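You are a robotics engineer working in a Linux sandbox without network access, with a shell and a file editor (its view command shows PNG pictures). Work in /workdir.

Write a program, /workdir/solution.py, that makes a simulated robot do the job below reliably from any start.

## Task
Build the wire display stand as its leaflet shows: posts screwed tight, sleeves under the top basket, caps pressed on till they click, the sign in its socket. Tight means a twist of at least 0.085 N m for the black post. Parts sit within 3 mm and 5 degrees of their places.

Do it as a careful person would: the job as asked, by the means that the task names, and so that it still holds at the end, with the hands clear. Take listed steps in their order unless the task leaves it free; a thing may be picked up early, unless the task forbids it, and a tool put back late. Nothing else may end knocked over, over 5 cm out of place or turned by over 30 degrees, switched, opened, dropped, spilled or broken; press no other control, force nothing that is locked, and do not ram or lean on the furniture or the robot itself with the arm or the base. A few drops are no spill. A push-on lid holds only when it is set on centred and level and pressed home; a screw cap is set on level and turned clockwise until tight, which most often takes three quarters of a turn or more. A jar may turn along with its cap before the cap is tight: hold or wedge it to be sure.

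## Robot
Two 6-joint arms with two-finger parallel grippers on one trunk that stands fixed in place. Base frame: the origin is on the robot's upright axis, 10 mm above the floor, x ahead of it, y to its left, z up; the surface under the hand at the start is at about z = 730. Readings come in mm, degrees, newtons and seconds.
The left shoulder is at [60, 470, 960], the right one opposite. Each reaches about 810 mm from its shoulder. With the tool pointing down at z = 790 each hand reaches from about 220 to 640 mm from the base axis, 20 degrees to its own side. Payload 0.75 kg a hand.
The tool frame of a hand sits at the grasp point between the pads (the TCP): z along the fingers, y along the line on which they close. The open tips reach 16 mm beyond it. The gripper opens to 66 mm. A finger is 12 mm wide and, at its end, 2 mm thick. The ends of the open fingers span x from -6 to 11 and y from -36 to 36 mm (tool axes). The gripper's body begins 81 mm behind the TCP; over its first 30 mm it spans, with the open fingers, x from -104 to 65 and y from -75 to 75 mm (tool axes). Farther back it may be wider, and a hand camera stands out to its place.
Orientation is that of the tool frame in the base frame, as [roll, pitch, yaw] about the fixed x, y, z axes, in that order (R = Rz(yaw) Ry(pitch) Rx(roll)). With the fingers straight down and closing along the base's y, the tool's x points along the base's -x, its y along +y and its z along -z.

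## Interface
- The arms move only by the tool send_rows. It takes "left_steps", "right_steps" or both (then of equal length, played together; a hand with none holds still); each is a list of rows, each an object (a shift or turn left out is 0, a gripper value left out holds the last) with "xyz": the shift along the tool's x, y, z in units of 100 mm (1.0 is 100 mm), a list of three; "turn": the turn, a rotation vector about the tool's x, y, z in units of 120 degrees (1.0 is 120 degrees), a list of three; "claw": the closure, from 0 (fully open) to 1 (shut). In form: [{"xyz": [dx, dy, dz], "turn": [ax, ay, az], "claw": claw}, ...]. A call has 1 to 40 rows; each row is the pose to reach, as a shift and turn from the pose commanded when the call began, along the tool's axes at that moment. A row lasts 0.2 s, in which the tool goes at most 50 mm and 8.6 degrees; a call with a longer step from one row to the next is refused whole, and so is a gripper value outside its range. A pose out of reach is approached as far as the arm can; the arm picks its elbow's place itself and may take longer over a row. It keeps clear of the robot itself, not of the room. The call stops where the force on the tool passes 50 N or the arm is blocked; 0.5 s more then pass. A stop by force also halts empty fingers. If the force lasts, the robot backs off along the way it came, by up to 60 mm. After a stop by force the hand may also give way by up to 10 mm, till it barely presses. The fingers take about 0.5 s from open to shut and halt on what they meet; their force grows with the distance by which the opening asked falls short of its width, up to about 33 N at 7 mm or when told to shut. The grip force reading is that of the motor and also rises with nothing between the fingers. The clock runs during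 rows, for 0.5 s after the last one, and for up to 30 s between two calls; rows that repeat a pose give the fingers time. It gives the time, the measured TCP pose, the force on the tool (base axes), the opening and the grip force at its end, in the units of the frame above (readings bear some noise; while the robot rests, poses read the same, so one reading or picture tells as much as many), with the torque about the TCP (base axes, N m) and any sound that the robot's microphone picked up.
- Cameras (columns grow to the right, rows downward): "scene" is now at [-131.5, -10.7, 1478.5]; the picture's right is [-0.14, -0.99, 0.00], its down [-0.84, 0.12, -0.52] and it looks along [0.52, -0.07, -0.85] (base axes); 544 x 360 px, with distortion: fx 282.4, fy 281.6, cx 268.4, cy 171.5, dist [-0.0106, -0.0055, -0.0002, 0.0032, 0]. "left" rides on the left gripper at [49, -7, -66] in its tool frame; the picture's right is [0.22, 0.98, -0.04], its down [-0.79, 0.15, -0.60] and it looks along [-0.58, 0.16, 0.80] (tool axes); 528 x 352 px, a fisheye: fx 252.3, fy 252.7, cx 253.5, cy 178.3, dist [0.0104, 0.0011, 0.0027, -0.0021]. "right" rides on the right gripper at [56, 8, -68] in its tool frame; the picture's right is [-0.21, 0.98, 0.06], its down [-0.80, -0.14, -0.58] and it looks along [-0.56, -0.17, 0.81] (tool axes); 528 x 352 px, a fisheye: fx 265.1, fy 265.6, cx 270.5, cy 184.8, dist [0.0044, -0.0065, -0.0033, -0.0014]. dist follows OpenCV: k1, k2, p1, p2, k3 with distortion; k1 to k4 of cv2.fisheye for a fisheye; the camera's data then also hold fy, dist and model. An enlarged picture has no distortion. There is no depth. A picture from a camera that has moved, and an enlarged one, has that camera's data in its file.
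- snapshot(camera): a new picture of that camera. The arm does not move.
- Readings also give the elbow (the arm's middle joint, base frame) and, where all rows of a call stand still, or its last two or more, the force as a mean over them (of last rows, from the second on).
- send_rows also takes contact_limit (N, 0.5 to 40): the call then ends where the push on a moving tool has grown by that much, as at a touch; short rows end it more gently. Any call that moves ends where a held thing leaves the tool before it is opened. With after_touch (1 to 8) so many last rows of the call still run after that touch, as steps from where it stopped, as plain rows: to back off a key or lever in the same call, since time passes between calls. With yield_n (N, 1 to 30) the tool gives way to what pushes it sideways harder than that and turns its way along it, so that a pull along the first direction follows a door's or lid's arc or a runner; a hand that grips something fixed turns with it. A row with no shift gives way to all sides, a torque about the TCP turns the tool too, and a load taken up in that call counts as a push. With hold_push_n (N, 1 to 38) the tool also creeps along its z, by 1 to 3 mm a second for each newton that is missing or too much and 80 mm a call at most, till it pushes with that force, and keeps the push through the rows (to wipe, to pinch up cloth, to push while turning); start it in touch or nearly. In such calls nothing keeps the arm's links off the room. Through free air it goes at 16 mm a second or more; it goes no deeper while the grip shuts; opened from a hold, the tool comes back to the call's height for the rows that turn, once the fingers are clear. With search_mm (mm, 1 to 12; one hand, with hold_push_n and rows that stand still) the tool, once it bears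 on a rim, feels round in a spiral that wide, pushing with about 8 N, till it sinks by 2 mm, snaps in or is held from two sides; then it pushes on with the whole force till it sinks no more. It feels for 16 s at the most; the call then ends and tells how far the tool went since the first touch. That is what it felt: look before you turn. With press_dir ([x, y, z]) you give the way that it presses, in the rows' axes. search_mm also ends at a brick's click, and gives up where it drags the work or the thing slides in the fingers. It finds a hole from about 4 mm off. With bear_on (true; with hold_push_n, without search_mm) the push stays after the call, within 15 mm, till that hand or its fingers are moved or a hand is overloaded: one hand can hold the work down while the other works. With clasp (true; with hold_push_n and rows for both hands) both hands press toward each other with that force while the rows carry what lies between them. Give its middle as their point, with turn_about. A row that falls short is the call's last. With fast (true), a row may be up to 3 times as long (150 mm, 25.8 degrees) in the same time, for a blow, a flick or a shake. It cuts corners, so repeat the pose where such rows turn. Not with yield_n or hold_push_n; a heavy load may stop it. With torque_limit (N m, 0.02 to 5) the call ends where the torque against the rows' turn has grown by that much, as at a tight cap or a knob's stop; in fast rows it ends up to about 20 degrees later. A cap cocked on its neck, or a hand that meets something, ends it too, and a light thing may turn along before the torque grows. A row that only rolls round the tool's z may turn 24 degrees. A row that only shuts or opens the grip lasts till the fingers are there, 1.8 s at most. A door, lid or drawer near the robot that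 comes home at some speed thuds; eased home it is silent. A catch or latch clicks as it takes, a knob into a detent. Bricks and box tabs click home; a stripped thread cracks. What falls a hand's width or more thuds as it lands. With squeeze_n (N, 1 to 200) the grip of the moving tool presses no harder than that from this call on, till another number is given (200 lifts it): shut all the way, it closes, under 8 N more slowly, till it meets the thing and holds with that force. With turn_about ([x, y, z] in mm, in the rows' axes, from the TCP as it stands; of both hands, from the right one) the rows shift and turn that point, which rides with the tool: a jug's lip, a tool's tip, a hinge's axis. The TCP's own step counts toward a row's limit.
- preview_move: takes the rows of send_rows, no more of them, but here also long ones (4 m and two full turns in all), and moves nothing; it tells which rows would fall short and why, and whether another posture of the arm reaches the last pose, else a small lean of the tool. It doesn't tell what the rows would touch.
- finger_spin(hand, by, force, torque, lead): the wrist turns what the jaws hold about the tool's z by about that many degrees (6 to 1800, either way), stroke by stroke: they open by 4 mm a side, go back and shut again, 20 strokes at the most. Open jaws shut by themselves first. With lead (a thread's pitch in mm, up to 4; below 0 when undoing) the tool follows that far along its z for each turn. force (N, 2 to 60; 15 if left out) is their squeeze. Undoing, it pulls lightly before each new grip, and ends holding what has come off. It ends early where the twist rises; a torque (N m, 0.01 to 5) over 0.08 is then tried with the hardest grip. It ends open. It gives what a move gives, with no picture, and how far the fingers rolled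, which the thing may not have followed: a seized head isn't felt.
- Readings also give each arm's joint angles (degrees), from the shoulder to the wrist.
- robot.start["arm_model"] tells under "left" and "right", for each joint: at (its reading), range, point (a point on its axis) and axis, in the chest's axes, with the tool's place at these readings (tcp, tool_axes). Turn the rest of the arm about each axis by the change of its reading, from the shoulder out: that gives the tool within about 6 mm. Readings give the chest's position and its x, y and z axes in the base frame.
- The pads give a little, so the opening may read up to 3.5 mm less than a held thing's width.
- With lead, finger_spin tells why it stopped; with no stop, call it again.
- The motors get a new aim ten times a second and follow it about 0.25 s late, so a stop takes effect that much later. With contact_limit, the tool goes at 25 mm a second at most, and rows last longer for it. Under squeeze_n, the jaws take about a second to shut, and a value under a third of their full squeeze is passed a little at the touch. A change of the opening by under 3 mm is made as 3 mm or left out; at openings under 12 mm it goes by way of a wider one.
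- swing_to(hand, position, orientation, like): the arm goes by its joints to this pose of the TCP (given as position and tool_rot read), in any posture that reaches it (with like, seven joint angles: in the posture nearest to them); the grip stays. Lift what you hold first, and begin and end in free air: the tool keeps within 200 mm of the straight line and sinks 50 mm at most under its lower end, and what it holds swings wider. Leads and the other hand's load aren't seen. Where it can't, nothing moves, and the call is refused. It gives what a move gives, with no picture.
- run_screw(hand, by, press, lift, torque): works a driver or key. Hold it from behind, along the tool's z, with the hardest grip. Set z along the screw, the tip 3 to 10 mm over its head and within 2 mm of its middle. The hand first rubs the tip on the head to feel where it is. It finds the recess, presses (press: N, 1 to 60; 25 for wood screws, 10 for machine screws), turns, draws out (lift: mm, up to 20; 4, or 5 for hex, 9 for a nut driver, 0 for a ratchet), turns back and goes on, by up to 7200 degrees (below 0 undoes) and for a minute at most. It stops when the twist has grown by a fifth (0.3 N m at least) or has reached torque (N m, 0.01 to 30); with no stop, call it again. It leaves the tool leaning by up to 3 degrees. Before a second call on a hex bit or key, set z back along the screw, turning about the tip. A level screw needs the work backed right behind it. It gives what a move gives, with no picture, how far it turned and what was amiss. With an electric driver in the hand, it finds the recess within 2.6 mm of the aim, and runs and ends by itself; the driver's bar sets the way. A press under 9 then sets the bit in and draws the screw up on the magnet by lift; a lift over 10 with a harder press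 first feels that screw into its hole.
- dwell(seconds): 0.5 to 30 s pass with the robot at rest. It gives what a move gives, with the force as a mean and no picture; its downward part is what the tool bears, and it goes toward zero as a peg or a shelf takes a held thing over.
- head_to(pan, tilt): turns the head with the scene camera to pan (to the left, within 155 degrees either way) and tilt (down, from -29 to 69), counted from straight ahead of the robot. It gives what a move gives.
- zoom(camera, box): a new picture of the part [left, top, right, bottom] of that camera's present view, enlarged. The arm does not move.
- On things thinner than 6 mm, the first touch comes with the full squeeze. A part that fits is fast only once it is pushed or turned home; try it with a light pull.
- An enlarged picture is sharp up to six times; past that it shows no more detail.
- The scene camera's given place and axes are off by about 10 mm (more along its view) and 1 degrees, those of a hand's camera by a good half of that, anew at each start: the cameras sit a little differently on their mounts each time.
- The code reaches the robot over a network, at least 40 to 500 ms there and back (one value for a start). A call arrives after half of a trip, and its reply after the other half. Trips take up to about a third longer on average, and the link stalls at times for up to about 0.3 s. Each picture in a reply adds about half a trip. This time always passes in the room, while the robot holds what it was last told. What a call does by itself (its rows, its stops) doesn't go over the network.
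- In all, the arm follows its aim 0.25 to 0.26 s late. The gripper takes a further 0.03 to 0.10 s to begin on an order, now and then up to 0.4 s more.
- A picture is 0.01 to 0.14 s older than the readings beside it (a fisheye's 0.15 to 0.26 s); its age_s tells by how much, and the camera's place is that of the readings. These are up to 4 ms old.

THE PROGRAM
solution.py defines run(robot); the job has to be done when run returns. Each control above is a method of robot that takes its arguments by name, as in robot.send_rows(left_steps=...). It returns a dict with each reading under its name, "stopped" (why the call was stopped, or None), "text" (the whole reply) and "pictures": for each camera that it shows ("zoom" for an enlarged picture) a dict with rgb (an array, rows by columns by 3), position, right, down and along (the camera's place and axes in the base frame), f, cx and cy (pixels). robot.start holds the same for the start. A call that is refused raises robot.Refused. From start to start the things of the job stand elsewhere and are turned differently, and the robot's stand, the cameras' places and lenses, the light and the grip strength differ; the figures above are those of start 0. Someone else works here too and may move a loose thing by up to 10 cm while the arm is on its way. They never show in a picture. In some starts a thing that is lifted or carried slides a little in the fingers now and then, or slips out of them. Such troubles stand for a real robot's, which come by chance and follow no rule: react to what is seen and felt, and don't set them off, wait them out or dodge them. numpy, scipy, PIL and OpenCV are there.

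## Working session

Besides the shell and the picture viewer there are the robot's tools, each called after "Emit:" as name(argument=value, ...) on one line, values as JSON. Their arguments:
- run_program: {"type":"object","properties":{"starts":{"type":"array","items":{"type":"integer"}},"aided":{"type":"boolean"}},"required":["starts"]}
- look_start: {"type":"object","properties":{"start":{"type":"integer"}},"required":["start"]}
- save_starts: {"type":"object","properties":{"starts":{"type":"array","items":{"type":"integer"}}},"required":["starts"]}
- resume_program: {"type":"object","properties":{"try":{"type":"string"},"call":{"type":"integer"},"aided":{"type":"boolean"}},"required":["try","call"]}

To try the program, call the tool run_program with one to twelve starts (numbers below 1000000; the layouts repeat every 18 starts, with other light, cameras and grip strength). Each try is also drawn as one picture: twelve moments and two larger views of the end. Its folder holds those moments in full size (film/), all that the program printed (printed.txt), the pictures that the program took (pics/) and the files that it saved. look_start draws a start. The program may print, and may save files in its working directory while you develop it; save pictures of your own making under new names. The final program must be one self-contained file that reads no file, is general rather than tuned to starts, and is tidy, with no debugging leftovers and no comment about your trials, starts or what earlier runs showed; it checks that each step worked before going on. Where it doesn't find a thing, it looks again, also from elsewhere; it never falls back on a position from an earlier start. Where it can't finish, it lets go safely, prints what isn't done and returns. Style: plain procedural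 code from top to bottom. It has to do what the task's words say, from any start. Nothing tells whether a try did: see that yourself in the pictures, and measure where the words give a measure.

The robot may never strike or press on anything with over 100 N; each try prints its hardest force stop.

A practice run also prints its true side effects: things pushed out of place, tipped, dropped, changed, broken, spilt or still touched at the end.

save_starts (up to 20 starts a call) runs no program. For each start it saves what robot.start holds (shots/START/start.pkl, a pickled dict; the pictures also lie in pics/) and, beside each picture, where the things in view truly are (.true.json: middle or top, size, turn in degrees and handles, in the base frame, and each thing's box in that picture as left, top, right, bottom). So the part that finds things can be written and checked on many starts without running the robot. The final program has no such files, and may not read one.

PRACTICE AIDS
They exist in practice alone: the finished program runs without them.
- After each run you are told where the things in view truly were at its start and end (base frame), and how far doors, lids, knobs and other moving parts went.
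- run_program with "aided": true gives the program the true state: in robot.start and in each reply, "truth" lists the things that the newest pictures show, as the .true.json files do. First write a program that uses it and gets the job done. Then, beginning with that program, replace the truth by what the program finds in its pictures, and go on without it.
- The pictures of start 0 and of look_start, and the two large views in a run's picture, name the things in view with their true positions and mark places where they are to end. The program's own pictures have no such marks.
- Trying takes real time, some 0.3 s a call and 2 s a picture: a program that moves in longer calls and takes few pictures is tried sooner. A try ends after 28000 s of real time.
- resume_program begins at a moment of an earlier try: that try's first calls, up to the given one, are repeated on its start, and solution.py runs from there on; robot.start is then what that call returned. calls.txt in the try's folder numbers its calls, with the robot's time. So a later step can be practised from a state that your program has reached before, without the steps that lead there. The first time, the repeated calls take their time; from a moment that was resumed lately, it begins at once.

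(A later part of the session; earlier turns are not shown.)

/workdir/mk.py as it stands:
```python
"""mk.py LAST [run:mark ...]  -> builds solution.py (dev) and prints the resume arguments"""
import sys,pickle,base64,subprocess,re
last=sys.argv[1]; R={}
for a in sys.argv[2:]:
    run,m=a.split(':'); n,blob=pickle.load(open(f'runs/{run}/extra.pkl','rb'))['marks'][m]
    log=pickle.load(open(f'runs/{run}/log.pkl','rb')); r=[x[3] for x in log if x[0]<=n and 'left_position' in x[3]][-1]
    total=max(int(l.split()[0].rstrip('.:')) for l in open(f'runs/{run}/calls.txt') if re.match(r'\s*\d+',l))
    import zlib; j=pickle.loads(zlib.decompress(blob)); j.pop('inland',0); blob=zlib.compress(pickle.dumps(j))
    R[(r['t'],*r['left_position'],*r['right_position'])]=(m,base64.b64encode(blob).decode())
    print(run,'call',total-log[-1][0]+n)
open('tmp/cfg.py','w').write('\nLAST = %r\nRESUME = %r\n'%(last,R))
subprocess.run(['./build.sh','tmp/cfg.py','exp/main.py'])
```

```bash
cd /workdir; cat src/plan.py src/steps.py src/start.py exp/main.py
```

```text
# ---------------------------------------------------------------- planning how to take and set down things

OPENING = {"post": 34.0, "sleeve": 38.0, "cap": 35.0, "sign": 22.0, "base": 16.0, "basket": 18.0}
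LIFT = {"post": 42.0, "sleeve": 26.0, "cap": 22.0, "sign": 30.0, "base": 30.0, "basket": 36.0}
GRASP_HEIGHT = {"post": POST_LENGTH - 13, "sleeve": 17.5, "cap": 9.0, "sign": SIGN_TOP - 13, "base": SHELF_HEIGHT + 21.7,
                "basket": 21.7}
PAD_DEPTH = {"post": 6.0, "sleeve": 8.5, "cap": 10.5, "sign": 5.0, "base": 7.5, "basket": -1.0}
ENTRY = {"post": STUD_TOP - STUD_FOOT, "sleeve": POST_LENGTH - RING_TOP, "basket": POST_LENGTH - RING_TOP - FLANGE,
         "cap": 13.0, "sign": 21.0}
LOOK_GAP = 18.0
RELAY_COST = 5.0
PASSING_COST = 3.0


def seat(job, kind, corner=0, base=None):
    """Where a part sits in the finished stand."""
    shelf = UP * (STUD_FOOT + RING_TOP + FLANGE)
    place = {"post": CORNERS[corner] + UP * STUD_FOOT, "sleeve": CORNERS[corner] + UP * (STUD_FOOT + RING_TOP),
             "cap": CORNERS[corner] + UP * (STUD_FOOT + POST_LENGTH - ENTRY["cap"]),
             "basket": shelf, "sign": shelf + SOCKET - UP * ENTRY["sign"]}
    return (job["work"] if base is None else base) @ shift(place[kind] * job["scale"])


def later_obstacles(job, kind, ignore=(), corner=None):
    """What will stand in the way when a part of this kind goes on, but for the post at the given corner."""
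    frames = [("base", job["work"])] + [("post", seat(job, "post", k)) for k in range(4) if k != corner and kind != "post"]
    if kind == "basket":
        frames += [("sleeve", seat(job, "sleeve", k)) for k in range(4)]
    else:
        frames.append(("basket", seat(job, "basket") if kind in ("cap", "sign") else job["work"] @ job["parking"]))
    gone = things_of(job, "base", "basket") + [thing for thing in job["things"] if kind != "post"
                                               and (thing["kind"] == "post" or thing["state"] == "fitted")]
    return obstacles(job, gone + list(ignore)) + [one for kind, frame in frames for one in thing_prisms(job, kind, frame)]


def holds_of(job, kind):
    """The poses that a thing may have in the tool's frame, and how awkward each is."""
    if kind in ROUND:
        ways = grid((0,), (0,), (0,), np.arange(-60, 61, 4), (0,))
    elif kind == "sign":
        ways = grid((0, -19, 19, -38, 38), (0,), (0,), np.arange(-56, 57, 4), (0,))
    elif kind == "base":
        ways = grid((-110, 110), (0,), (90, 270), np.arange(-48, 49, 8), np.arange(-30, 31, 10))
    else:
        ways = np.vstack([grid(xs, (y,), headings, np.arange(-52, 53, 4), (0,))
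                          for xs, y, headings in (((-110, 110), 0, (90, 270)), ((0,), -60, (0, 180)))])
    x, y, heading, tilt, lean = ways.T
    tools = pose(rot_z(heading) @ rot_x(lean) @ tool_rot(0, tilt), np.stack([x, y, 0 * x + GRASP_HEIGHT[kind]], -1) * job["scale"])
    return shift([2.5, 0, PAD_DEPTH[kind]]) @ inverse(tools), (kind == "sign") * (x / 25) ** 2 + (lean / 22) ** 2


def twins_of(kind, step=5):
    """The turns that leave a thing as it was."""
    return pose(rot_z(np.arange(0, 360, step if kind in ROUND else 180 if kind == "sign" else 360)))


def posture_cost(q):
    """How badly a posture suits fine work: a low shoulder, a stretched elbow, a straight wrist, a rolled forearm or hand."""
    return (np.maximum(q[..., 1] - 60, 0) ** 2 / 60 + np.maximum(45 - q[..., 2], 0) ** 2 / 300
            + np.maximum(30 - np.abs(q[..., 4]), 0) ** 2 / 150 + (q[..., 3] / 55) ** 2 + (q[..., 5] / 170) ** 2)


def stance_costs(job, hand, kind, frames, holds, lift, prisms, least_gap=2.5):
    """Cost of taking or leaving a thing at these poses in these holds; infinite where the arm cannot get there and up again."""
    tools = frames @ inverse(holds)
    costs = np.full(tools.shape[:-2], np.inf)
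    tilt = 180 - tilt_of(tools)
    good = (tilt < 62) & (length(apply(tools, -HAND_LENGTH * UP) - SHOULDER[hand]) < length(UPPER_ARM) + FOREARM)
    q = joints_for(hand, np.stack([tools[good], shift(lift * UP) @ tools[good]], 1))
    reached = (np.ptp(q, axis=1).max(-1, initial=0) < 50) & (q[:, 0, 1] - job[hand]["errors"][1] < JOINT_HIGH[1] + 1)
    good[good], q = reached, q[reached]
    balls = arm_balls(hand, q, hand_balls(job, hand, OPENING[kind]))
    gap = ball_gaps(balls, [one for one in prisms if one[-1] > job["table"] + BOARD_TOP + 1]).min((1, 2), initial=100)
    over_table = (balls[:, 0, :, 2] - balls[:, 0, :, 3] + np.where(balls[:, 0, :, 3] < 8, 100, -2)) - job["table"]
    gap = np.minimum(gap, over_table.min(-1, initial=100)) - least_gap
    spare = SHOULDER_STRENGTH - gravity_torques(hand, q[:, 0], WEIGHT[kind], np.broadcast_to(holds, tools.shape)[good][:, :3, 3])[:, 1]
    strain = 3 * np.maximum(1 - spare, 0) ** 2
    costs[good] = np.where(gap > 0, posture_cost(q).max(-1, initial=0) + strain + 60 / (np.abs(gap) + 4) ** 2, np.inf)
    return costs + (tilt / 45) ** 2 + (tilt / 48) ** 4


def lift_of(job, kind, frames):
    """How far a thing has to go straight up from these poses to be free."""
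    height = np.min(frames[..., 2, 3]) - job["table"]
    if kind == "basket" and height > 25 and np.min(length(frames[..., :2, 3] - job["work"][:2, 3])) < 60:
        return (STUD_FOOT + POST_LENGTH) * job["scale"] + LOOK_GAP - height
    return ENTRY[kind] + LOOK_GAP if height > 45 else LIFT[kind]


def hold_costs(job, hand, kind, frames, prisms, step=5):
    """For each twin of a thing at these poses and each hold on it, the cost of taking or leaving it there."""
    holds, awkward = holds_of(job, kind)
    if kind in ROUND and np.min(frames[..., 2, 3]) > job["table"] + 45:
        awkward = np.maximum(holds[:, 0, 2] + 0.25, 0) ** 2 * 6
    twins = frames[..., None, None, :, :] @ twins_of(kind, step)[:, None]
    return stance_costs(job, hand, kind, twins, holds, lift_of(job, kind, frames), prisms) + awkward


def least_costs(job, kind, frames, prisms, step=5):
    """For each hand and each hold, the least cost of taking or leaving a thing at these poses."""
    return np.array([hold_costs(job, hand, kind, frames, prisms, step).min(-2) for hand in HANDS])


def seat_costs(job, kind, corner=None):
    return least_costs(job, kind, seat(job, kind, corner or 0), later_obstacles(job, kind, (), corner))


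def passing_costs(job, kind, giver, onward, prisms):
    """For each hold of the giver, the cost of handing a thing over in the air, both tools' poses, and the taker's hold."""
    holds, taker = holds_of(job, kind)[0], OTHER[giver]
    x, y, z, yaw = grid((270, 340, 410), (-80, 0, 80), (130, 240), np.arange(0, 360, 15)).T
    frames = pose(rot_z(yaw), np.stack([x, y, z + job["table"]], -1))
    frames = frames[ball_gaps(placed_balls(frames, thing_balls(job, kind)), prisms).min(-1) > 25]
    giving = stance_costs(job, giver, kind, frames[:, None], holds, LIFT[kind], prisms, 15.0)
    givers = placed_balls(inverse(holds), hand_balls(job, giver, OPENING[kind]))[:, :, None]
    best = [(np.inf, None)] * len(holds)
    for hold in np.argsort(onward)[:min(40, np.isfinite(onward).sum())]:
        for tool in twins_of(kind) @ inverse(holds[hold]):
            takers = np.vstack(placed_balls(shift(np.outer((-1, 0, 1), LIFT[kind] * UP)) @ tool, hand_balls(job, taker, OPENING[kind])))
            gap = (length(givers[..., :3] - takers[:, :3]) - givers[..., 3] - takers[:, 3]).min((1, 2))
            costs = giving + stance_costs(job, taker, kind, frames, inverse(tool), LIFT[kind], prisms, 15.0)[:, None]
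            total = np.where(gap > 8, costs.min(0) / 2 + onward[hold] + PASSING_COST + 200 / gap ** 2, np.inf)
            best = [old if old[0] <= cost else (cost, (frame @ inverse(given), frame @ tool, hold))
                    for old, cost, frame, given in zip(best, total, frames[costs.argmin(0)], holds)]
    return best


def plan_fetch(job, thing, onward, now, later=None, hands=HANDS):
    """The cheapest way to get a thing in hand, given the onward cost of each hand and hold.

    With later obstacles given, it may go by way of the other hand.
    """
    plans = []
    for passing in (False, True):
        for hand in hands:
            costs = hold_costs(job, hand, thing["kind"], thing["pose"], now)
            last = HANDS.index(OTHER[hand] if passing else hand)
            if not passing:
                ways = [(cost, (None, None, hold)) for hold, cost in enumerate(onward[last])]
            elif later and costs.min() + PASSING_COST + onward[last].min() < min(plan["cost"] for plan in plans):
                ways = passing_costs(job, thing["kind"], hand, onward[last], later)
            else:
                continue
            costs = costs + [way[0] for way in ways]
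            twin, hold = np.unravel_index(costs.argmin(), costs.shape)
            giver, taker, last_hold = ways[hold][1] or (None, None, 0)
            tool = thing["pose"] @ twins_of(thing["kind"])[twin] @ inverse(holds_of(job, thing["kind"])[0][hold])
            plans.append({"cost": costs.min(), "hand": hand, "tool": tool, "giver": giver, "taker": taker, "hold": (last, last_hold)})
    return min(plans, key=lambda plan: plan["cost"])


def table_spots(job, kind, places, prisms):
    """Poses (from x, y, yaw) in which a thing stands firm on the table or the board, and the room round each."""
    frames = pose(rot_z(places[:, 2]), np.insert(places[:, :2], 2, job["table"], axis=1))
    corners = CORNERS * job["scale"]
    feet = apply(frames, corners * (kind not in ROUND))
    centre, half = job["board"]
    outside = (np.abs(apply(inverse(centre), feet)[..., :2]) - half).max(-1)
    heights = np.where(outside > 17, 0.0, np.where(outside < -14, BOARD_TOP, np.nan))
    firm = (heights @ [1, -1, 1, -1] == 0) & (apply(inverse(job["corner"]), feet)[..., :2].min((1, 2)) > 12)
    slope = np.degrees(heights[firm] @ corners[:, :2] / np.sum(corners[:, :2] ** 2, axis=0))
    frames = frames[firm] @ pose(rot_y(-slope[:, 0]) @ rot_x(slope[:, 1]), heights[firm].mean(1)[:, None] * UP)
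    room = ball_gaps(placed_balls(frames, thing_balls(job, kind)), [one for one in prisms if one[-1] > job["table"] + BOARD_TOP + 1])
    return frames, np.minimum(room.min(-1), apply(inverse(job["corner"]), feet[firm])[..., :2].min((1, 2)) - 8)


def plan_relay(job, thing, onward, reserved=()):
    """The cheapest way to bring a small part to a spot on the table from where it can go on."""
    kind = thing["kind"]
    now, later = obstacles(job, [thing]), later_obstacles(job, kind, [thing])
    first = least_costs(job, kind, thing["pose"], now)
    spots, room = table_spots(job, kind, grid(np.arange(290, 700, 14), np.arange(-400, 460, 14), (0,)), now + later + list(reserved))
    spots, costs = spots[room > 8], 250 / room[room > 8] ** 2
    crowded = np.maximum(40 - ball_gaps(np.insert(spots[:, :3, 3] + 130 * UP, 3, 60, axis=1), now + later), 0) / 30
    far = np.array([np.maximum(length(spots[:, :2, 3] - SHOULDER[hand][:2]) - 580, 0) ** 2 / 9000 for hand in HANDS])
    rough = costs + crowded + sum((far + np.minimum(leg.min(1), 50)[:, None]).min(0) for leg in (first, onward))
    order = np.argsort(rough - 0.5 * np.random.default_rng(0).gumbel(size=len(rough)))
    best = {"cost": np.inf}
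    for some in np.array_split(order[:120], 4):
        if len(some) and best["cost"] > RELAY_COST + first.min():
            leaving = least_costs(job, kind, spots[some], later, 20) + onward[:, None]
            total = least_costs(job, kind, spots[some], now, 20) + (costs[some] + leaving.min((0, 2)))[:, None]
            plan = plan_fetch(job, thing, total.min(1), now)
            best = min(best, dict(plan, spot=spots[some[total.argmin(1)[plan["hold"]]]]), key=lambda plan: plan["cost"])
    return best


def plan_parking(job):
    """The cheapest way to lay the basket across the base, such that it can later be lifted out and set on the posts."""
    basket = job["basket"]
    turn, y = grid((-90, 90), (0, -10, -20)).T
    parkings = pose(rot_z(turn), np.outer(y, [0, 1, 0]) + UP * (SHELF_HEIGHT + 23.5) * job["scale"])
    now, spots = obstacles(job, [basket]), job["base"]["pose"] @ parkings
    leaving = least_costs(job, "basket", job["work"] @ parkings, later_obstacles(job, "basket")) + seat_costs(job, "basket")[:, None]
    total = least_costs(job, "basket", spots, now) + leaving.min((0, 2))[:, None]
    plan = plan_fetch(job, basket, total.min(1), now)
    return dict(plan, spot=spots[total.argmin(1)[plan["hold"]]])


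def plan_slide(job, prisms):
    """The way along the table by which the base, with the basket on it, is best slid to its work place, and the hold for it."""
    start = job["base"]["pose"]
    gap, share = pose_gap(job["work"], start), np.linspace(0, 1, 21)
    aside, turn = grid(np.arange(-60, 61, 10), np.arange(-20, 21, 5)).T[..., None] * 4 * share * (1 - share)
    paths = pose(rot_z(yaw_of(start) + gap[5] * share + turn),
                 start[:3, 3] + np.outer(share, gap[:3]) + aside[..., None] * unit(np.cross(UP, gap[:3])))
    balls = np.vstack([thing_balls(job, "base"), placed_balls(job["parking"], thing_balls(job, "basket"))])
    room = ball_gaps(placed_balls(paths, balls), prisms[1:]).min(-1)
    room = (room + np.maximum(16 - room[0, 0] - 80 * share, 0)).min(1)
    costs = np.where(room > 3, 60 / room ** 2, np.inf) + (aside[:, 10] / 60) ** 2 + (turn[:, 10] / 20) ** 2
    some, plans = np.argsort(costs)[:16], []
    for hand in HANDS:
        ends = sum(hold_costs(job, hand, "base", end, prisms + thing_prisms(job, "basket", end @ job["parking"]))[0]
                   for end in (start, job["work"]))
        holds = holds_of(job, "base")[0][np.argsort(ends)[:30]]
        between = stance_costs(job, hand, "base", paths[some, 4:-1:4, None], holds, 0.0, prisms).max(1)
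        total = (np.sort(ends)[:30] + between) / 2 + costs[some, None]
        path, hold = np.unravel_index(total.argmin(), total.shape)
        plans.append({"cost": total.min(), "hand": hand, "tool": start @ inverse(holds[hold]), "path": paths[some[path]]})
    return min(plans, key=lambda plan: plan["cost"])


def upright_over(hand, frames):
    """The tool's pose with the fingers pointing down the z axis of these frames, at their origin."""
    return frames @ pose(tool_rot(bearing(hand, frames[..., :3, 3]) - yaw_of(frames), 0.0))


def upright_costs(job, base):
    """For each hand and each corner, the cost of standing upright over the post."""
    tops = np.stack([seat(job, "cap", corner, base) @ shift(28 * UP) for corner in range(4)])
    return np.nan_to_num([posture_cost(joints_for(hand, upright_over(hand, tops))) for hand in HANDS], nan=np.inf)


def choose_work_place(job):
    """Settle on the pose for the base at which all the parts are best put on."""
    sign = things_of(job, "sign")[0]
    fixed = obstacles(job, things_of(job, "base", "basket", "sleeve", "cap"))
    frames, room = table_spots(job, "base", grid(np.arange(330, 520, 6), np.arange(-280, 260, 6), np.arange(-115, -64, 5)), fixed)
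    frames, room = frames[room > 6], room[room > 6]
    costs = upright_costs(job, frames).min(0).sum(0) + ((yaw_of(frames) + 90) / 25) ** 2 + 60 / room ** 2 + 2 * tilt_of(frames)
    from_left = length(apply(frames, CORNERS * job["scale"])[..., :2] - SHOULDER["left"][:2])
    costs += np.sum(np.maximum(from_left - 640, 0) ** 2, axis=1) / 5000 + (frames[:, 1, 3] / 110) ** 2
    for part in things_of(job, "sleeve", "cap"):
        costs += 0.4 * np.all(np.abs(apply(inverse(frames), part["pose"][:3, 3])[:, :2]) < [135, 85], axis=1)
    choices = [(np.inf, None, None)]
    while costs.min(initial=np.inf) + 3 < min(choice[0] for choice in choices) and len(choices) < 30:
        job["work"], cost = frames[costs.argmin()], costs.min()
        costs[length(apply(frames, CORNERS) - apply(job["work"], CORNERS)).max(-1) < 16] = np.inf
        onward = seat_costs(job, "sign")
        cost += min(plan_fetch(job, sign, onward, later_obstacles(job, "sign", job["things"]))["cost"], onward.min() + 10 * PASSING_COST)
        if cost + 3 < min(choice[0] for choice in choices):
            parking = plan_parking(job)
            job["parking"] = inverse(job["base"]["pose"]) @ parking["spot"]
            choices.append((cost + parking["cost"] / 4 + plan_slide(job, fixed)["cost"], job["work"], job["parking"]))
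    cost, job["work"], job["parking"] = min(choices, key=lambda choice: choice[0])
    if cost == np.inf:
        raise Trouble("there is no place for the base where the hands reach all its corners")


def pairings(job, kind, corners):
    """Share out the loose parts of a kind among the corners: part, corner, and the cost of carrying it straight there."""
    parts = [part for part in things_of(job, kind) if part["state"] == "loose"]
    if len(parts) < len(corners):
        raise Trouble("a %s is missing" % kind)
    first = np.array([least_costs(job, kind, part["pose"], later_obstacles(job, kind, [part])) for part in parts])
    costs = (first[:, None] + [seat_costs(job, kind, corner) for corner in corners]).min((2, 3))
    return [(parts[i], corners[j], costs[i, j]) for i, j in zip(*linear_sum_assignment(np.minimum(costs, 2 * RELAY_COST)))]


# ---------------------------------------------------------------- the steps of the job

CORNER_ORDER = (0, 3, 1, 2)


def relay(job, thing, plan):
    if plan["cost"] == np.inf:
        raise Trouble("no hand can move the %s as it has to" % thing["kind"])
    take(job, plan["hand"], thing, plan["tool"])
    put(job, plan["hand"], plan["spot"])


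def park_basket(job):
    """The basket lies where the hands reach best, so it is laid across the base till its turn comes."""
    relay(job, job["basket"], plan_parking(job))
    job["basket"]["state"] = "parked"
    job["parking"] = inverse(job["base"]["pose"]) @ job["basket"]["pose"]


def clear_way(job):
    """Move the small parts that the base would meet on its way or cover at its work place."""
    path = plan_slide(job, obstacles(job, things_of(job, "base", "basket", "sleeve", "cap")))["path"]
    swept = [one for frame in path[::2] for one in thing_prisms(job, "basket", frame)]
    for kind in ("sleeve", "cap"):
        for part, corner, _ in pairings(job, kind, CORNER_ORDER):
            now, later = (least_costs(job, kind, part["pose"], prisms).min()
                          for prisms in (obstacles(job, [part]), later_obstacles(job, kind, [part])))
            if later > now + RELAY_COST or ball_gaps(placed_balls(part["pose"], thing_balls(job, kind)), swept).min() < 8:
                note(job, "clear", kind, part["pose"][:3, 3])  #dev
                relay(job, part, plan_relay(job, part, seat_costs(job, kind, corner), swept))


def slide_base(job):
    """Slide the base to its work place; at that reach it is too heavy to lift."""
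    base, basket = job["base"], job["basket"]
    plan = plan_slide(job, obstacles(job, [base, basket]))
    if plan["cost"] == np.inf:
        raise Trouble("the base cannot be slid to its work place")
    hand = plan["hand"]
    take_hold(job, hand, base, plan["tool"])
    joints = [true_joints(job, hand)]
    for tool in plan["path"][1:] @ inverse(base["held"]):
        tool[2, 3] = true_tool(job, hand)[2, 3] + 1.0
        joints += straight_joints(hand, joints[-1], tool, 8.0)
    if not follow(job, hand, joints[1:], learn=False):
        raise Trouble("the base is stuck")
    settle(job, hand, tool, within=2.0, height=3.0)
    check_grip(job, hand)
    let_go(job, hand, "loose")
    rise(job, hand, LIFT["base"])
    unsettle(base, (0.3, 0.3, 3.0), (4, 6, 2))
    basket["doubt"] = doubt_of((1.0, 1.0, 3.0), (6, 5, 2))
    if not inspect(job, hand, [base, basket]):
        raise Trouble("the base is not where it was slid to")
    note(job, "slid", pose_gap(job["work"], base["pose"]), pose_gap(base["pose"] @ job["parking"], basket["pose"]))  #dev
    if length(apply(base["pose"], CORNERS) - apply(job["work"], CORNERS)).max() > 12:
        raise Trouble("the base has not come to its work place")
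    base["state"] = "fitted"
    job.update(work=base["pose"], parking=inverse(base["pose"]) @ basket["pose"])


def lay_out_parts(job):
    """Move the small parts that could not be carried to the stand from where they are."""
    for kind in ("sleeve", "cap"):
        for part, corner, cost in pairings(job, kind, CORNER_ORDER):
            if cost > 1.5 * RELAY_COST:
                plan = plan_relay(job, part, seat_costs(job, kind, corner))
                note(job, "lay out", kind, corner, cost, plan["cost"])  #dev
                if plan["cost"] < cost - 2:
                    relay(job, part, plan)


def fetch(job, kind, corner):
    """Get a part for this corner in hand, by way of a spot on the table or the other hand if need be."""
    if kind in ROUND:
        done = [part["corner"] for part in things_of(job, kind) if part["state"] == "fitted"]
        thing = next(part for part, k, _ in pairings(job, kind, [k for k in CORNER_ORDER if k not in done]) if k == corner)
    else:
        thing = things_of(job, kind)[0]
    onward = seat_costs(job, kind, corner if kind in ROUND else None)
    for _ in range(3):
        now = obstacles(job, [thing])
        plan = plan_fetch(job, thing, onward, now, now if kind == "sign" else None)
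        note(job, "fetch", kind, corner, plan["hand"], plan["cost"], 180 - tilt_of(plan["tool"]))  #dev
        if plan["cost"] < np.inf:
            take(job, plan["hand"], thing, plan["tool"])
            pass_on(job, plan)
            return
        if kind not in ("sleeve", "cap"):
            break
        relay(job, thing, plan_relay(job, thing, onward))
    raise Trouble("no hand can bring the %s to the stand" % kind)


def in_state(job, kind, state):
    return [thing for thing in things_of(job, kind) if thing["state"] == state]


def fit_part(job, kind, corner=0):
    if not in_state(job, kind, "placed"):
        if not in_state(job, kind, "held"):
            fetch(job, kind, corner)
            mark(job, "has-%s%d" % (kind, corner))  #dev
        insert(job, next(hand for hand in HANDS if job[hand]["load"]), corner)
        mark(job, "on-%s%d" % (kind, corner))  #dev
    thing = in_state(job, kind, "placed")[0]
    if kind == "post":
        screw_in(job, thing)
    if kind == "cap":
        press_home(job, thing)
    thing.update(state="fitted", pose=seat(job, kind, corner))


def new_job(robot):
    job = {"robot": robot, "things": [], "views": [], "surveyed": False, "corner": shift([290.0, -200.0, 0.0])}
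    for hand in HANDS:
        job[hand] = {"way": np.zeros(6), "sag": np.zeros(6), "friction": np.zeros(6), "load": None}
    note_readings(job, robot.start)
    for hand in HANDS:
        pic = robot.start["pictures"][hand]
        axes = Rotation.from_matrix(np.array([pic["right"], pic["down"], pic["along"]]).T).as_matrix()
        job[hand].update(lens=pic, told_mount=inverse(job[hand]["read"]) @ pose(axes, pic["position"]))
    for kind in ("base", "basket"):
        job[kind] = new_thing(job, kind, np.eye(4))
    unknowns = np.zeros(len(FIRST_DOUBT))
    unknowns[[FIRST_UNKNOWN["scale"], FIRST_UNKNOWN["table"]]] = 0.96, 738.0
    use_unknowns(job, unknowns)
    return job


STEPS = ([("cal", calibrate), ("survey", survey), ("place", choose_work_place), ("park", park_basket), ("clear", clear_way), ("base", slide_base), ("layout", lay_out_parts)]
         + [("%s%d" % (kind, corner), lambda job, kind=kind, corner=corner: fit_part(job, kind, corner))
            for kind in ("post", "sleeve", "basket", "cap", "sign") for corner in (CORNER_ORDER if kind in ROUND else (0,))])


def run(robot):
    names = [name for name, _ in STEPS]; first = 0
    if RESUME:
        key = min(RESUME, key=lambda k: abs(k[0] - robot.start["t"]) + np.abs(np.array(k[1:]) - (list(robot.start["left_position"]) + list(robot.start["right_position"]))).sum())
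        name, blob = RESUME[key]
        job = thaw(robot, base64.b64decode(blob)); note_readings(job, robot.start)
        for t in job["things"]: t.setdefault("doubt", doubt_of(0.3, 1.0))
        if "board" not in job:
            b = [p for p in job['clutter'] if abs(p[-1] - job['table'] - BOARD_TOP) < .01][0]; job['board'] = pose(rot_z(angle_of(b[3], b[2])), [b[0], b[1], 0]), np.array(b[4:6])
        first = names.index(name.split("-")[-1]) + ("-" not in name)
    else:
        job = new_job(robot)
        for hand in HANDS:
            swing(job, hand, PARKED)
    for name, step in STEPS[first:names.index(LAST) + 1]:
        step(job); mark(job, name)
```

```bash
cd /workdir; cat src/world.py src/space.py src/shapes.py src/devlog.py build.sh
```

```text
def thing_balls(job, kind):
    """Balls that cover a thing, in its own frame."""
    if kind in ("base", "basket"):
        balls = grid(np.linspace(-110, 110, 9), np.linspace(-60, 60, 5), (12,), (14,))
        if kind == "base":
            balls = np.vstack([balls + [0, 0, SHELF_HEIGHT, 0], grid((-110, 110), (-60, 60), (11, 57), (11,))])
    elif kind == "sign":
        balls = np.vstack([grid(np.linspace(-42, 42, 6), (0,), (38, 53, 68), (8,)), grid((-5, 5), (0,), (6, 18), (6,))])
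    else:
        balls = {"post": grid((0,), (0,), np.linspace(9, 141, 11), (9.5,)), "cap": np.array([[0, 0, 8, 12.0]]),
                 "sleeve": np.array([[0, 0, 9, 15.0], [0, 0, 17, 12.0]])}[kind]
    return balls * job["scale"]


def box_in(frame, centre, half, rounding, bottom, top):
    """A prism given in an upright frame."""
    return prism(apply(frame, [*centre[:2], 0]), yaw_of(frame), half, rounding, frame[2, 3] + bottom, frame[2, 3] + top)


# Front and left side from the table's corner, bottom and top: the side table's slab and frame, and what stands on it.
SIDE_TABLE = ((-50, -10, 130, 162), (-20, -40, -700, 162), (180, -40, 0, 210), (180, -80, 0, 700), (70, -260, 0, 300),
              (40, 130, 490, 700))


def room_prisms(job):
    """The table, the robot's bench, the leaflet, and the higher table with its lamp beyond the table's right edge."""
    corner = shift(UP * job["table"]) @ job["corner"]
    return [prism((600, 0), 0, (2000, 2000), 0, 0, job["table"]),
            prism((-100, 0), 0, (310, 2000), 0, 0, 840),
            prism((1290, 0), 0, (500, 2000), 0, 0, job["table"] + 300),
            *(box_in(corner, (front + 500, left - 500), (500, 500), 0, bottom, top) for front, left, bottom, top in SIDE_TABLE)]


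def thing_prisms(job, kind, frame):
    if tilt_of(frame) > 20:
        return [prism(ball, 0, (0, 0), ball[3], ball[2] - ball[3], ball[2] + ball[3])
                for ball in placed_balls(frame, thing_balls(job, kind))]
    boxes = {"base": [(0, 0, 112, 62, 0, SHELF_HEIGHT, SHELF_HEIGHT + 24)] + [(x, y, 0, 0, 13, 0, STUD_TOP) for x, y, _ in CORNERS],
             "basket": [(0, 0, 112, 62, 0, 0, 24), (0, 66, 14, 6, 0, 0, 26)] + [(x, y, 0, 0, 14, 0, 24) for x, y, _ in CORNERS],
             "sign": [(0, 0, 50, 2, 0, PLATE_FOOT, SIGN_TOP), (0, 0, TONGUE, 2, 0, 0, PLATE_FOOT)],
             "post": [(0, 0, 0, 0, 10, 0, POST_LENGTH)], "sleeve": [(0, 0, 0, 0, 13, 0, 26)], "cap": [(0, 0, 0, 0, 11, 0, 16)]}
    return [box_in(frame, box[:2], box[2:4], *box[4:]) for box in np.array(boxes[kind]) * job["scale"]]


def obstacles(job, ignore=()):
    """All that stands in the arms' way. Till the table has been surveyed, the arms keep high above it."""
    if not job["surveyed"]:
        return room_prisms(job) + [prism((740, 0), 0, (500, 2000), 0, 0, job["table"] + 165)]
    standing = [thing for thing in job["things"] if thing["state"] not in ("held", "lost")
                and not any(thing is other for other in ignore)]
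    return room_prisms(job) + job["clutter"] + [one for thing in standing for one in thing_prisms(job, thing["kind"], thing["pose"])]


# ---------------------------------------------------------------- keeping clear of things

# Balls (x, y, z, radius) that cover one finger, from its pad outward, and the rest of the hand.
FINGER_BALLS = np.array([[0, 1, 13, 3], [5, 1, 13, 3], [-1, 2.5, 6, 4], [6, 2.5, 6, 4], [-3, 4, -2, 5], [8, 4, -2, 5],
                         [-5, 6, -12, 6.5], [9, 6, -12, 6.5], [-8, 10, -25, 9], [10, 10, -25, 9],
                         [-11, 16, -42, 13], [12, 16, -42, 13], [-13, 20, -62, 18], [13, 20, -62, 18]])
HAND_BALLS = np.vstack([grid((-6, 6), (-61, -44, -27, 27, 44, 61), (-89,), (16,)), grid((-15, 15), (-12, 12), (-96,), (22,)),
                        [[-88, -8, -115, 32], [-88, 8, -115, 32], [-50, 0, -135, 25], [42, 0, -110, 16],
                         [0, 0, -125, 40], [0, 0, -160, 38], [0, 0, -200, 38]]])


def prism(centre, yaw, half, rounding, bottom, top):
    """An upright obstacle whose ground plan is a rectangle, widened all round by the rounding."""
    return [centre[0], centre[1], np.cos(np.radians(yaw)), np.sin(np.radians(yaw)), *half, rounding, bottom, top]


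def ball_gaps(balls, prisms):
    """Distance of each ball from the nearest prism."""
    x, y, z, radius = np.moveaxis(balls, -1, 0).astype(np.float32)
    gap = np.full(x.shape, 1000.0, np.float32)
    for cx, cy, c, s, half_x, half_y, rounding, bottom, top in np.float32(prisms):
        along = np.maximum(np.abs(c * (x - cx) + s * (y - cy)) - half_x, 0)
        across = np.maximum(np.abs(c * (y - cy) - s * (x - cx)) - half_y, 0)
        beside = np.maximum(np.sqrt(along ** 2 + across ** 2) - rounding, 0)
        beyond = np.maximum(np.maximum(bottom - z, z - top), 0)
        gap = np.minimum(gap, np.sqrt(beside ** 2 + beyond ** 2))
    return gap - radius


def placed_balls(frame, balls):
    centres = apply(frame, balls[:, :3])
    return np.concatenate([centres, np.broadcast_to(balls[:, 3:], centres.shape[:-1] + (1,))], -1)


def hand_balls(job, hand, opening=None):
    """Balls that cover a hand, in the tool's frame: as it is now with its load, or empty at a given opening."""
    arm = job[hand]
    finger = FINGER_BALLS + [0, (arm["width"] if opening is None else opening) / 2, 0, 0]
    camera = np.append(apply(arm["mount"], [0, 0, -9.0]), 15.0)
    balls = [finger, finger * [1, -1, 1, 1], HAND_BALLS, [camera, (camera + [42, 0, -110, 11]) / 2]]
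    if opening is None and arm["load"]:
        balls.append(placed_balls(arm["load"]["held"], thing_balls(job, arm["load"]["kind"])))
    return np.vstack(balls)


def arm_balls(hand, q, balls):
    tool, points, _ = chain(hand, q)
    share = np.linspace(0.15, 1.0, 7)[:, None]
    fore = points[..., 3:4, :] * (1 - share) + points[..., 2:3, :] * share
    return np.concatenate([placed_balls(tool, balls), np.insert(fore, 3, 38.0, axis=-1)], -2)


def clearance(job, hand, q, balls, prisms):
    """Least distance of an arm at joint angles q from the prisms."""
    return ball_gaps(arm_balls(hand, q, balls), prisms).min(-1)


def gap_to_other_arm(job, hand, q, balls):
    mine = arm_balls(hand, q, balls).astype(np.float32)
    gap = np.full(mine.shape[:-1], 1000.0)
    for ball in arm_balls(OTHER[hand], true_joints(job, OTHER[hand]), hand_balls(job, OTHER[hand])):
        gap = np.minimum(gap, length(mine[..., :3] - ball[:3]) - ball[3])
    return (gap - mine[..., 3]).min(-1) - 10.0


def free_room(job, hand, q, balls, prisms):
    return np.minimum(clearance(job, hand, q, balls, prisms), gap_to_other_arm(job, hand, q, balls))


def route(job, hand, goal):
    """Joint angles to pass, one after the other, on a clear way to the goal."""
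    start, balls, prisms = true_joints(job, hand), hand_balls(job, hand), obstacles(job)
    travel = np.array([9.0, 9.0, 7.0, 3.0, 4.5, 2.5])
    ends = np.array([start, goal])
    at_ends = free_room(job, hand, ends, balls, prisms)
    chance = np.random.default_rng(0)

    def is_clear(first, last, margin):
        qs = np.linspace(first, last, 3 + int(length((last - first) * travel) / 12))
        heights = forward(hand, qs)[:, 2, 3]
        needed = np.min(at_ends - 1.0 + length((qs[:, None] - ends) * travel) / 12, axis=1)
        too_heavy = last[1] < first[1] - 1 and burden(job, hand, qs[-len(qs) // 2:])[:, 1].max() > SHOULDER_STRENGTH
        return (heights.min() > min(heights[0], heights[-1]) - 30 and not too_heavy
                and np.all(free_room(job, hand, qs, balls, prisms) >= np.minimum(needed, margin)))

    for count, margin in ((0, 20.0), (150, 20.0), (500, 12.0), (1200, 6.0)):
        spread = np.array([12, 12, 15, 25, 25, 30]) * chance.uniform(0.2, 2.0, (count, 1))
        nodes = start + (goal - start) * np.clip(chance.uniform(-0.3, 1.3, (count, 1)), 0, 1)
        nodes += spread * (chance.normal(size=(count, 6)) - [0, 1, 0.3, 0, 0, 0])
        nodes = np.clip(nodes, JOINT_LOW, JOINT_HIGH)
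        nodes = np.vstack([ends, nodes[(free_room(job, hand, nodes, balls, prisms) > margin + 8)
                                       & (np.abs(nodes[:, 4]) > 10)]])
        cost = length((nodes[:, None] - nodes) * travel) + 120.0
        passed = set()
        for _ in range(count + 1):
            before = dijkstra(cost, indices=1, return_predecessors=True)[1]
            if before[0] < 0:
                break
            path = [0]
            while path[-1] != 1:
                a, b = path[-1], before[path[-1]]
                if (a, b) not in passed and not is_clear(nodes[a], nodes[b], margin):
                    cost[a, b] = cost[b, a] = 0.0
                    break
                passed.add((a, b))
                path.append(b)
            else:
                return nodes[path[1:]]
    raise Trouble("the %s arm finds no clear way" % hand)


# ---------------------------------------------------------------- the kit's shapes, at full size

WANTED = {"sign": 1, "post": 4, "sleeve": 4, "cap": 4}
ROUND = ("post", "sleeve", "cap")
CORNERS = np.array([[110.0, 60.0, 0.0], [-110.0, 60.0, 0.0], [-110.0, -60.0, 0.0], [110.0, -60.0, 0.0]])
SHELF_HEIGHT = 17.7
STUD_FOOT = 58.0
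STUD_TOP = 67.0
POST_LENGTH = 150.0
RING_TOP = 98.0
FLANGE = 3.1
TONGUE = 10.0
PLATE_FOOT = 28.2
BAND_FOOT = 58.8
SIGN_TOP = 76.0
SOCKET = np.array([0.0, 67.6, 23.6])


def rod(start, end, radius, end_radius=None):
    return [*start, *end, radius, radius if end_radius is None else end_radius]


def lathe(profile, places=(ORIGIN,)):
    """Upright rods from (bottom, top, bottom radius, top radius) rows."""
    return [rod((x, y, z0), (x, y, z1), r0, r1) for x, y, _ in places for z0, z1, r0, r1 in profile]


def wire_shelf(z):
    rods = [rod((x, -60, z + 4.3), (x, 60, z + 4.3), 1.2) for x in np.linspace(-74, 74, 9)]
    heights = (z + 1.95, z + 21.7)
    xs, ys = np.linspace(-96.6, 96.6, 9), np.linspace(-46.6, 46.6, 5)
    for s in (1, -1):
        for h in heights:
            rods += [rod((-97, 60 * s, h), (97, 60 * s, h), 1.8), rod((110 * s, -47, h), (110 * s, 47, h), 1.8)]
        rods.append(rod((-110, 30 * s, z + 1.8), (110, 30 * s, z + 1.8), 1.8))
        rods += [rod((xs[k], 60 * s, heights[k % 2]), (xs[k + 1], 60 * s, heights[1 - k % 2]), 1.3) for k in range(8)]
        rods += [rod((110 * s, ys[k], heights[k % 2]), (110 * s, ys[k + 1], heights[1 - k % 2]), 1.3) for k in range(4)]
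    return rods


SHAPES = {
    "base": lathe([(0, 4.4, 11, 11), (4.4, 16.8, 7.6, 7.6), (16.8, 41.6, 13.4, 13.4), (41.6, STUD_FOOT, 7.8, 7.8)], CORNERS)
    + wire_shelf(SHELF_HEIGHT),
    "basket": lathe([(0, 24.1, 14, 14)], CORNERS) + wire_shelf(0.0),
    "post": lathe([(0, RING_TOP - 1.4, 7.94, 7.94), (RING_TOP - 1.4, RING_TOP, 10.18, 10.18),
                   (RING_TOP, POST_LENGTH - 0.9, 7.94, 7.94), (POST_LENGTH - 0.9, POST_LENGTH, 7.94, 6.94)]),
    "sleeve": lathe([(0, FLANGE, 13.9, 13.9), (FLANGE, 26, 11, 10.14)]),
    "cap": lathe([(0, 12.9, 10.8, 10.8), (12.9, 16, 10.8, 8)]),
}


def circle(radius, z):
    return rot_z(np.arange(0, 361, 15.0)) @ [radius, 0, z]


def oblong(centre, half_x, half_y):
    return centre + grid((-half_x, half_x), (-half_y, half_y), (0,))[[0, 1, 3, 2, 0]]


def sign_lines(side):
    plate = [(-TONGUE, PLATE_FOOT), (-50, PLATE_FOOT), (-50, SIGN_TOP), (50, SIGN_TOP), (50, PLATE_FOOT), (TONGUE, PLATE_FOOT)]
    return [(np.insert(np.array(line, float), 1, side * 1.9, axis=1), np.array([0, side, 0]))
            for line in (plate, [(-50, BAND_FOOT), (50, BAND_FOOT)])]


# Edges on flat faces: a line of points, and the way that the face looks.
LINES = {"sleeve": [(circle(8.42, 26), UP)], "cap": [(circle(8, 16), UP)],
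         "sign": sign_lines(1) + sign_lines(-1) + [(oblong(UP * SIGN_TOP, 50, 1.9), UP)],
         "socket": [(oblong(SOCKET, 10.66, 2.6), UP), (oblong(SOCKET, 13.1, 5.1), UP)]}


def rods_of(job, kind):
    return np.array(SHAPES.get(kind, [])).reshape(-1, 8) * job["scale"]


def shape_of(job, kind):
    return rods_of(job, kind), [(line * job["scale"], facing) for line, facing in LINES.get(kind, [])]


def things_of(job, *kinds):
    return [thing for thing in job["things"] if thing["kind"] in kinds]


def new_thing(job, kind, frame):
    job["things"].append({"kind": kind, "pose": frame, "state": "loose", "doubt": doubt_of(0.3, 1.0)})
    return job["things"][-1]


def points_along(rods, spacing):
    """Points on the rods' axes, with the radius there and the length that each stands for."""
    points = []
    for one in rods:
        span = length(one[3:6] - one[:3])
        count = int(np.ceil(span / spacing))
        points += [[*(one[:3] + t * (one[3:6] - one[:3])), one[6], span / count] for t in (np.arange(count) + 0.5) / count]
    return np.array(points)


def outer_points(job, thing):
    """The corners of a box round a thing."""
    balls = thing_balls(job, thing["kind"])
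    return apply(thing["pose"], grid(*zip((balls[:, :3] - balls[:, 3:]).min(0), (balls[:, :3] + balls[:, 3:]).max(0))))

# ---- development only ----
import pickle, time, traceback, zlib, base64
np.set_printoptions(suppress=True, precision=2, linewidth=200, legacy='1.25')
class Logged:
    def __init__(s, robot):
        s.r = robot; s.start = robot.start; s.Refused = robot.Refused; s.n = 0
        s.log = [(0, 'start', {}, s.strip(robot.start))]; s.truth = robot.start.get('truth')
    def strip(s, r):
        o = {k: v for k, v in r.items() if k != 'pictures'}
        o['pictures'] = {c: {k: v for k, v in p.items() if k != 'rgb'} for c, p in r.get('pictures', {}).items()}
        return o
    def __getattr__(s, name):
        def f(**kw):
            s.n += 1
            try:
                r = getattr(s.r, name)(**kw)
            except s.Refused as e:
                s.log.append((s.n, name, kw, {'refused': str(e)})); NOTES.append('%d refused %s' % (s.n, str(e)[:150])); raise
            s.log.append((s.n, name, kw, s.strip(r)))
            if r.get('truth'): s.truth = r['truth']
            for k, v in r.items():
                if 'out of reach' in k or 'sound' in k or 'hear' in k: NOTES.append('%d %s: %s' % (s.n, k[:80], str(v)[:80]))
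            return r
        return f
EXTRA = {'pics': {}, 'marks': {}}; NOTES = []
def note(job, *what):
    NOTES.append('%d ' % job['robot'].n + ' '.join('%.2f' % w if isinstance(w, (float, np.floating)) else str(w) for w in what))
def slim(p): return {k: v for k, v in p.items() if k not in ('rgb', 'tints', 'hidden')}
_take = take_picture
def take_picture(job, *a, **k):
    p = _take(job, *a, **k); p['dbg'] = []; EXTRA['pics'][p['n']] = slim(p); return p
def frozen(job):
    j = {k: v for k, v in job.items() if k not in ('robot', 'views')}
    for h in HANDS: j[h] = dict(j[h], lens=dict(slim(j[h]['lens']), shape=j[h]['lens']['rgb'].shape))
    return zlib.compress(pickle.dumps(j))
def thaw(robot, blob):
    job = pickle.loads(zlib.decompress(blob)); job.update(robot=robot, views=[])
    for h in HANDS: job[h]['lens']['rgb'] = np.zeros(job[h]['lens']['shape'], np.uint8)
    return job
def mark(job, name):
    EXTRA['marks'][name] = (job['robot'].n, frozen(job)); note(job, 'MARK', name)
_inner_run = run
def run(robot):
    L = Logged(robot)
    t0 = time.time(); c0 = time.process_time()
    try:
        _inner_run(L)
    except Exception:
        NOTES.append(" > ".join(f.name + ":" + str(f.lineno) for f in traceback.extract_tb(__import__("sys").exc_info()[2])[2:]) + " " + traceback.format_exc().splitlines()[-1]); print(traceback.format_exc().splitlines()[-1])
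    finally:
        pickle.dump(L.log, open('log.pkl', 'wb'))
        pickle.dump(EXTRA, open('extra.pkl', 'wb'))
        open('notes.txt', 'w').write('\n'.join(NOTES) + '\n')
        print('real %.0f s, cpu %.0f s' % (time.time() - t0, time.process_time() - c0))
#!/bin/bash
# usage: build.sh main-file   (dev build)
cd /workdir; : > tmp/lib.py
for f in kin motion shapes space world vis calib survey plan skills steps start; do [ -f src/$f.py ] && cat src/$f.py >> tmp/lib.py; done
cat tmp/lib.py "$@" src/devlog.py > solution.py; python -c "import ast;ast.parse(open('solution.py').read())"
```

```bash
cd /workdir; python mk.py post0 022_start10:survey 022_start11:survey 022_start16:survey 022_start17:survey 022_start12:survey 022_start15:survey
```

```text
022_start10 call 163
022_start11 call 139
022_start16 call 132
022_start17 call 194
022_start12 call 137
022_start15 call 133
```

Emit:
resume_program(try="022_start10", call=163)

```text
start 10: the program ran to its end; ended at 261 s after 43 calls; force stops 0; side effects: none; picture: runs/027_start10/film.png
truly, at the start (base frame, mm): stand base middle [595.0, 23.0, 770.0], turned -90.0 degrees; top basket middle [415.0, 7.0, 750.0], turned -85.0 degrees; price sign middle [561.0, -214.0, 779.0], turned -81.0 degrees; tapered sleeve middle [649.0, -133.0, 751.0], turned 158.0 degrees; tapered sleeve middle [674.0, -209.0, 751.0], turned -18.0 degrees; tapered sleeve middle [545.0, -306.0, 751.0], turned 118.0 degrees; tapered sleeve middle [482.0, -254.0, 754.0], turned 50.0 degrees; black post middle [462.0, 270.0, 815.0], turned 25.0 degrees; post cap middle [444.0, -229.0, 750.0], turned 56.0 degrees; black post middle [512.0, 250.0, 815.0], turned 102.0 degrees; post cap middle [347.0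, -248.0, 746.0], turned 101.0 degrees; black post middle [561.0, 230.0, 815.0], turned -110.0 degrees; post cap middle [483.0, -144.0, 746.0], turned 95.0 degrees; black post middle [611.0, 210.0, 815.0], turned 105.0 degrees; post cap middle [658.0, -256.0, 746.0], turned -144.0 degrees; post holder middle [536.0, 240.0, 753.0], turned -112.0 degrees
truly, at the end (base frame, mm): stand base middle [408.0, 2.0, 770.0], turned -93.0 degrees; top basket middle [405.0, 9.0, 790.0], turned 12.0 degrees; price sign middle [561.0, -214.0, 779.0], turned -81.0 degrees; tapered sleeve middle [649.0, -133.0, 751.0], turned 158.0 degrees; tapered sleeve middle [674.0, -209.0, 751.0], turned -18.0 degrees; tapered sleeve middle [545.0, -306.0, 751.0], turned 118.0 degrees; tapered sleeve middle [482.0, -254.0, 754.0], turned 50.0 degrees; black post middle [462.0, 270.0, 815.0], turned 25.0 degrees; post cap middle [444.0, -229.0, 750.0], turned 56.0 degrees; black post middle [512.0, 250.0, 815.0], turned 102.0 degrees; post cap middle [347.0, -248.0, 746.0], turned 101.0 degrees; black post middle [561.0, 230.0, 815.0], turned -110.0 degrees; post cap middle [483.0, -144.0, 746.0], turned 95.0 degrees; black post middle [611.0, 210.0, 815.0], turned 105.0 degrees; post cap middle [658.0, -256.0, 746.0], turned -144.0 degrees; post holder middle [536.0, 240.0, 753.0], turned -112.0 degrees
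<run_path>.Trouble: the base is not where it was slid to
real 79 s, cpu 6 s
```

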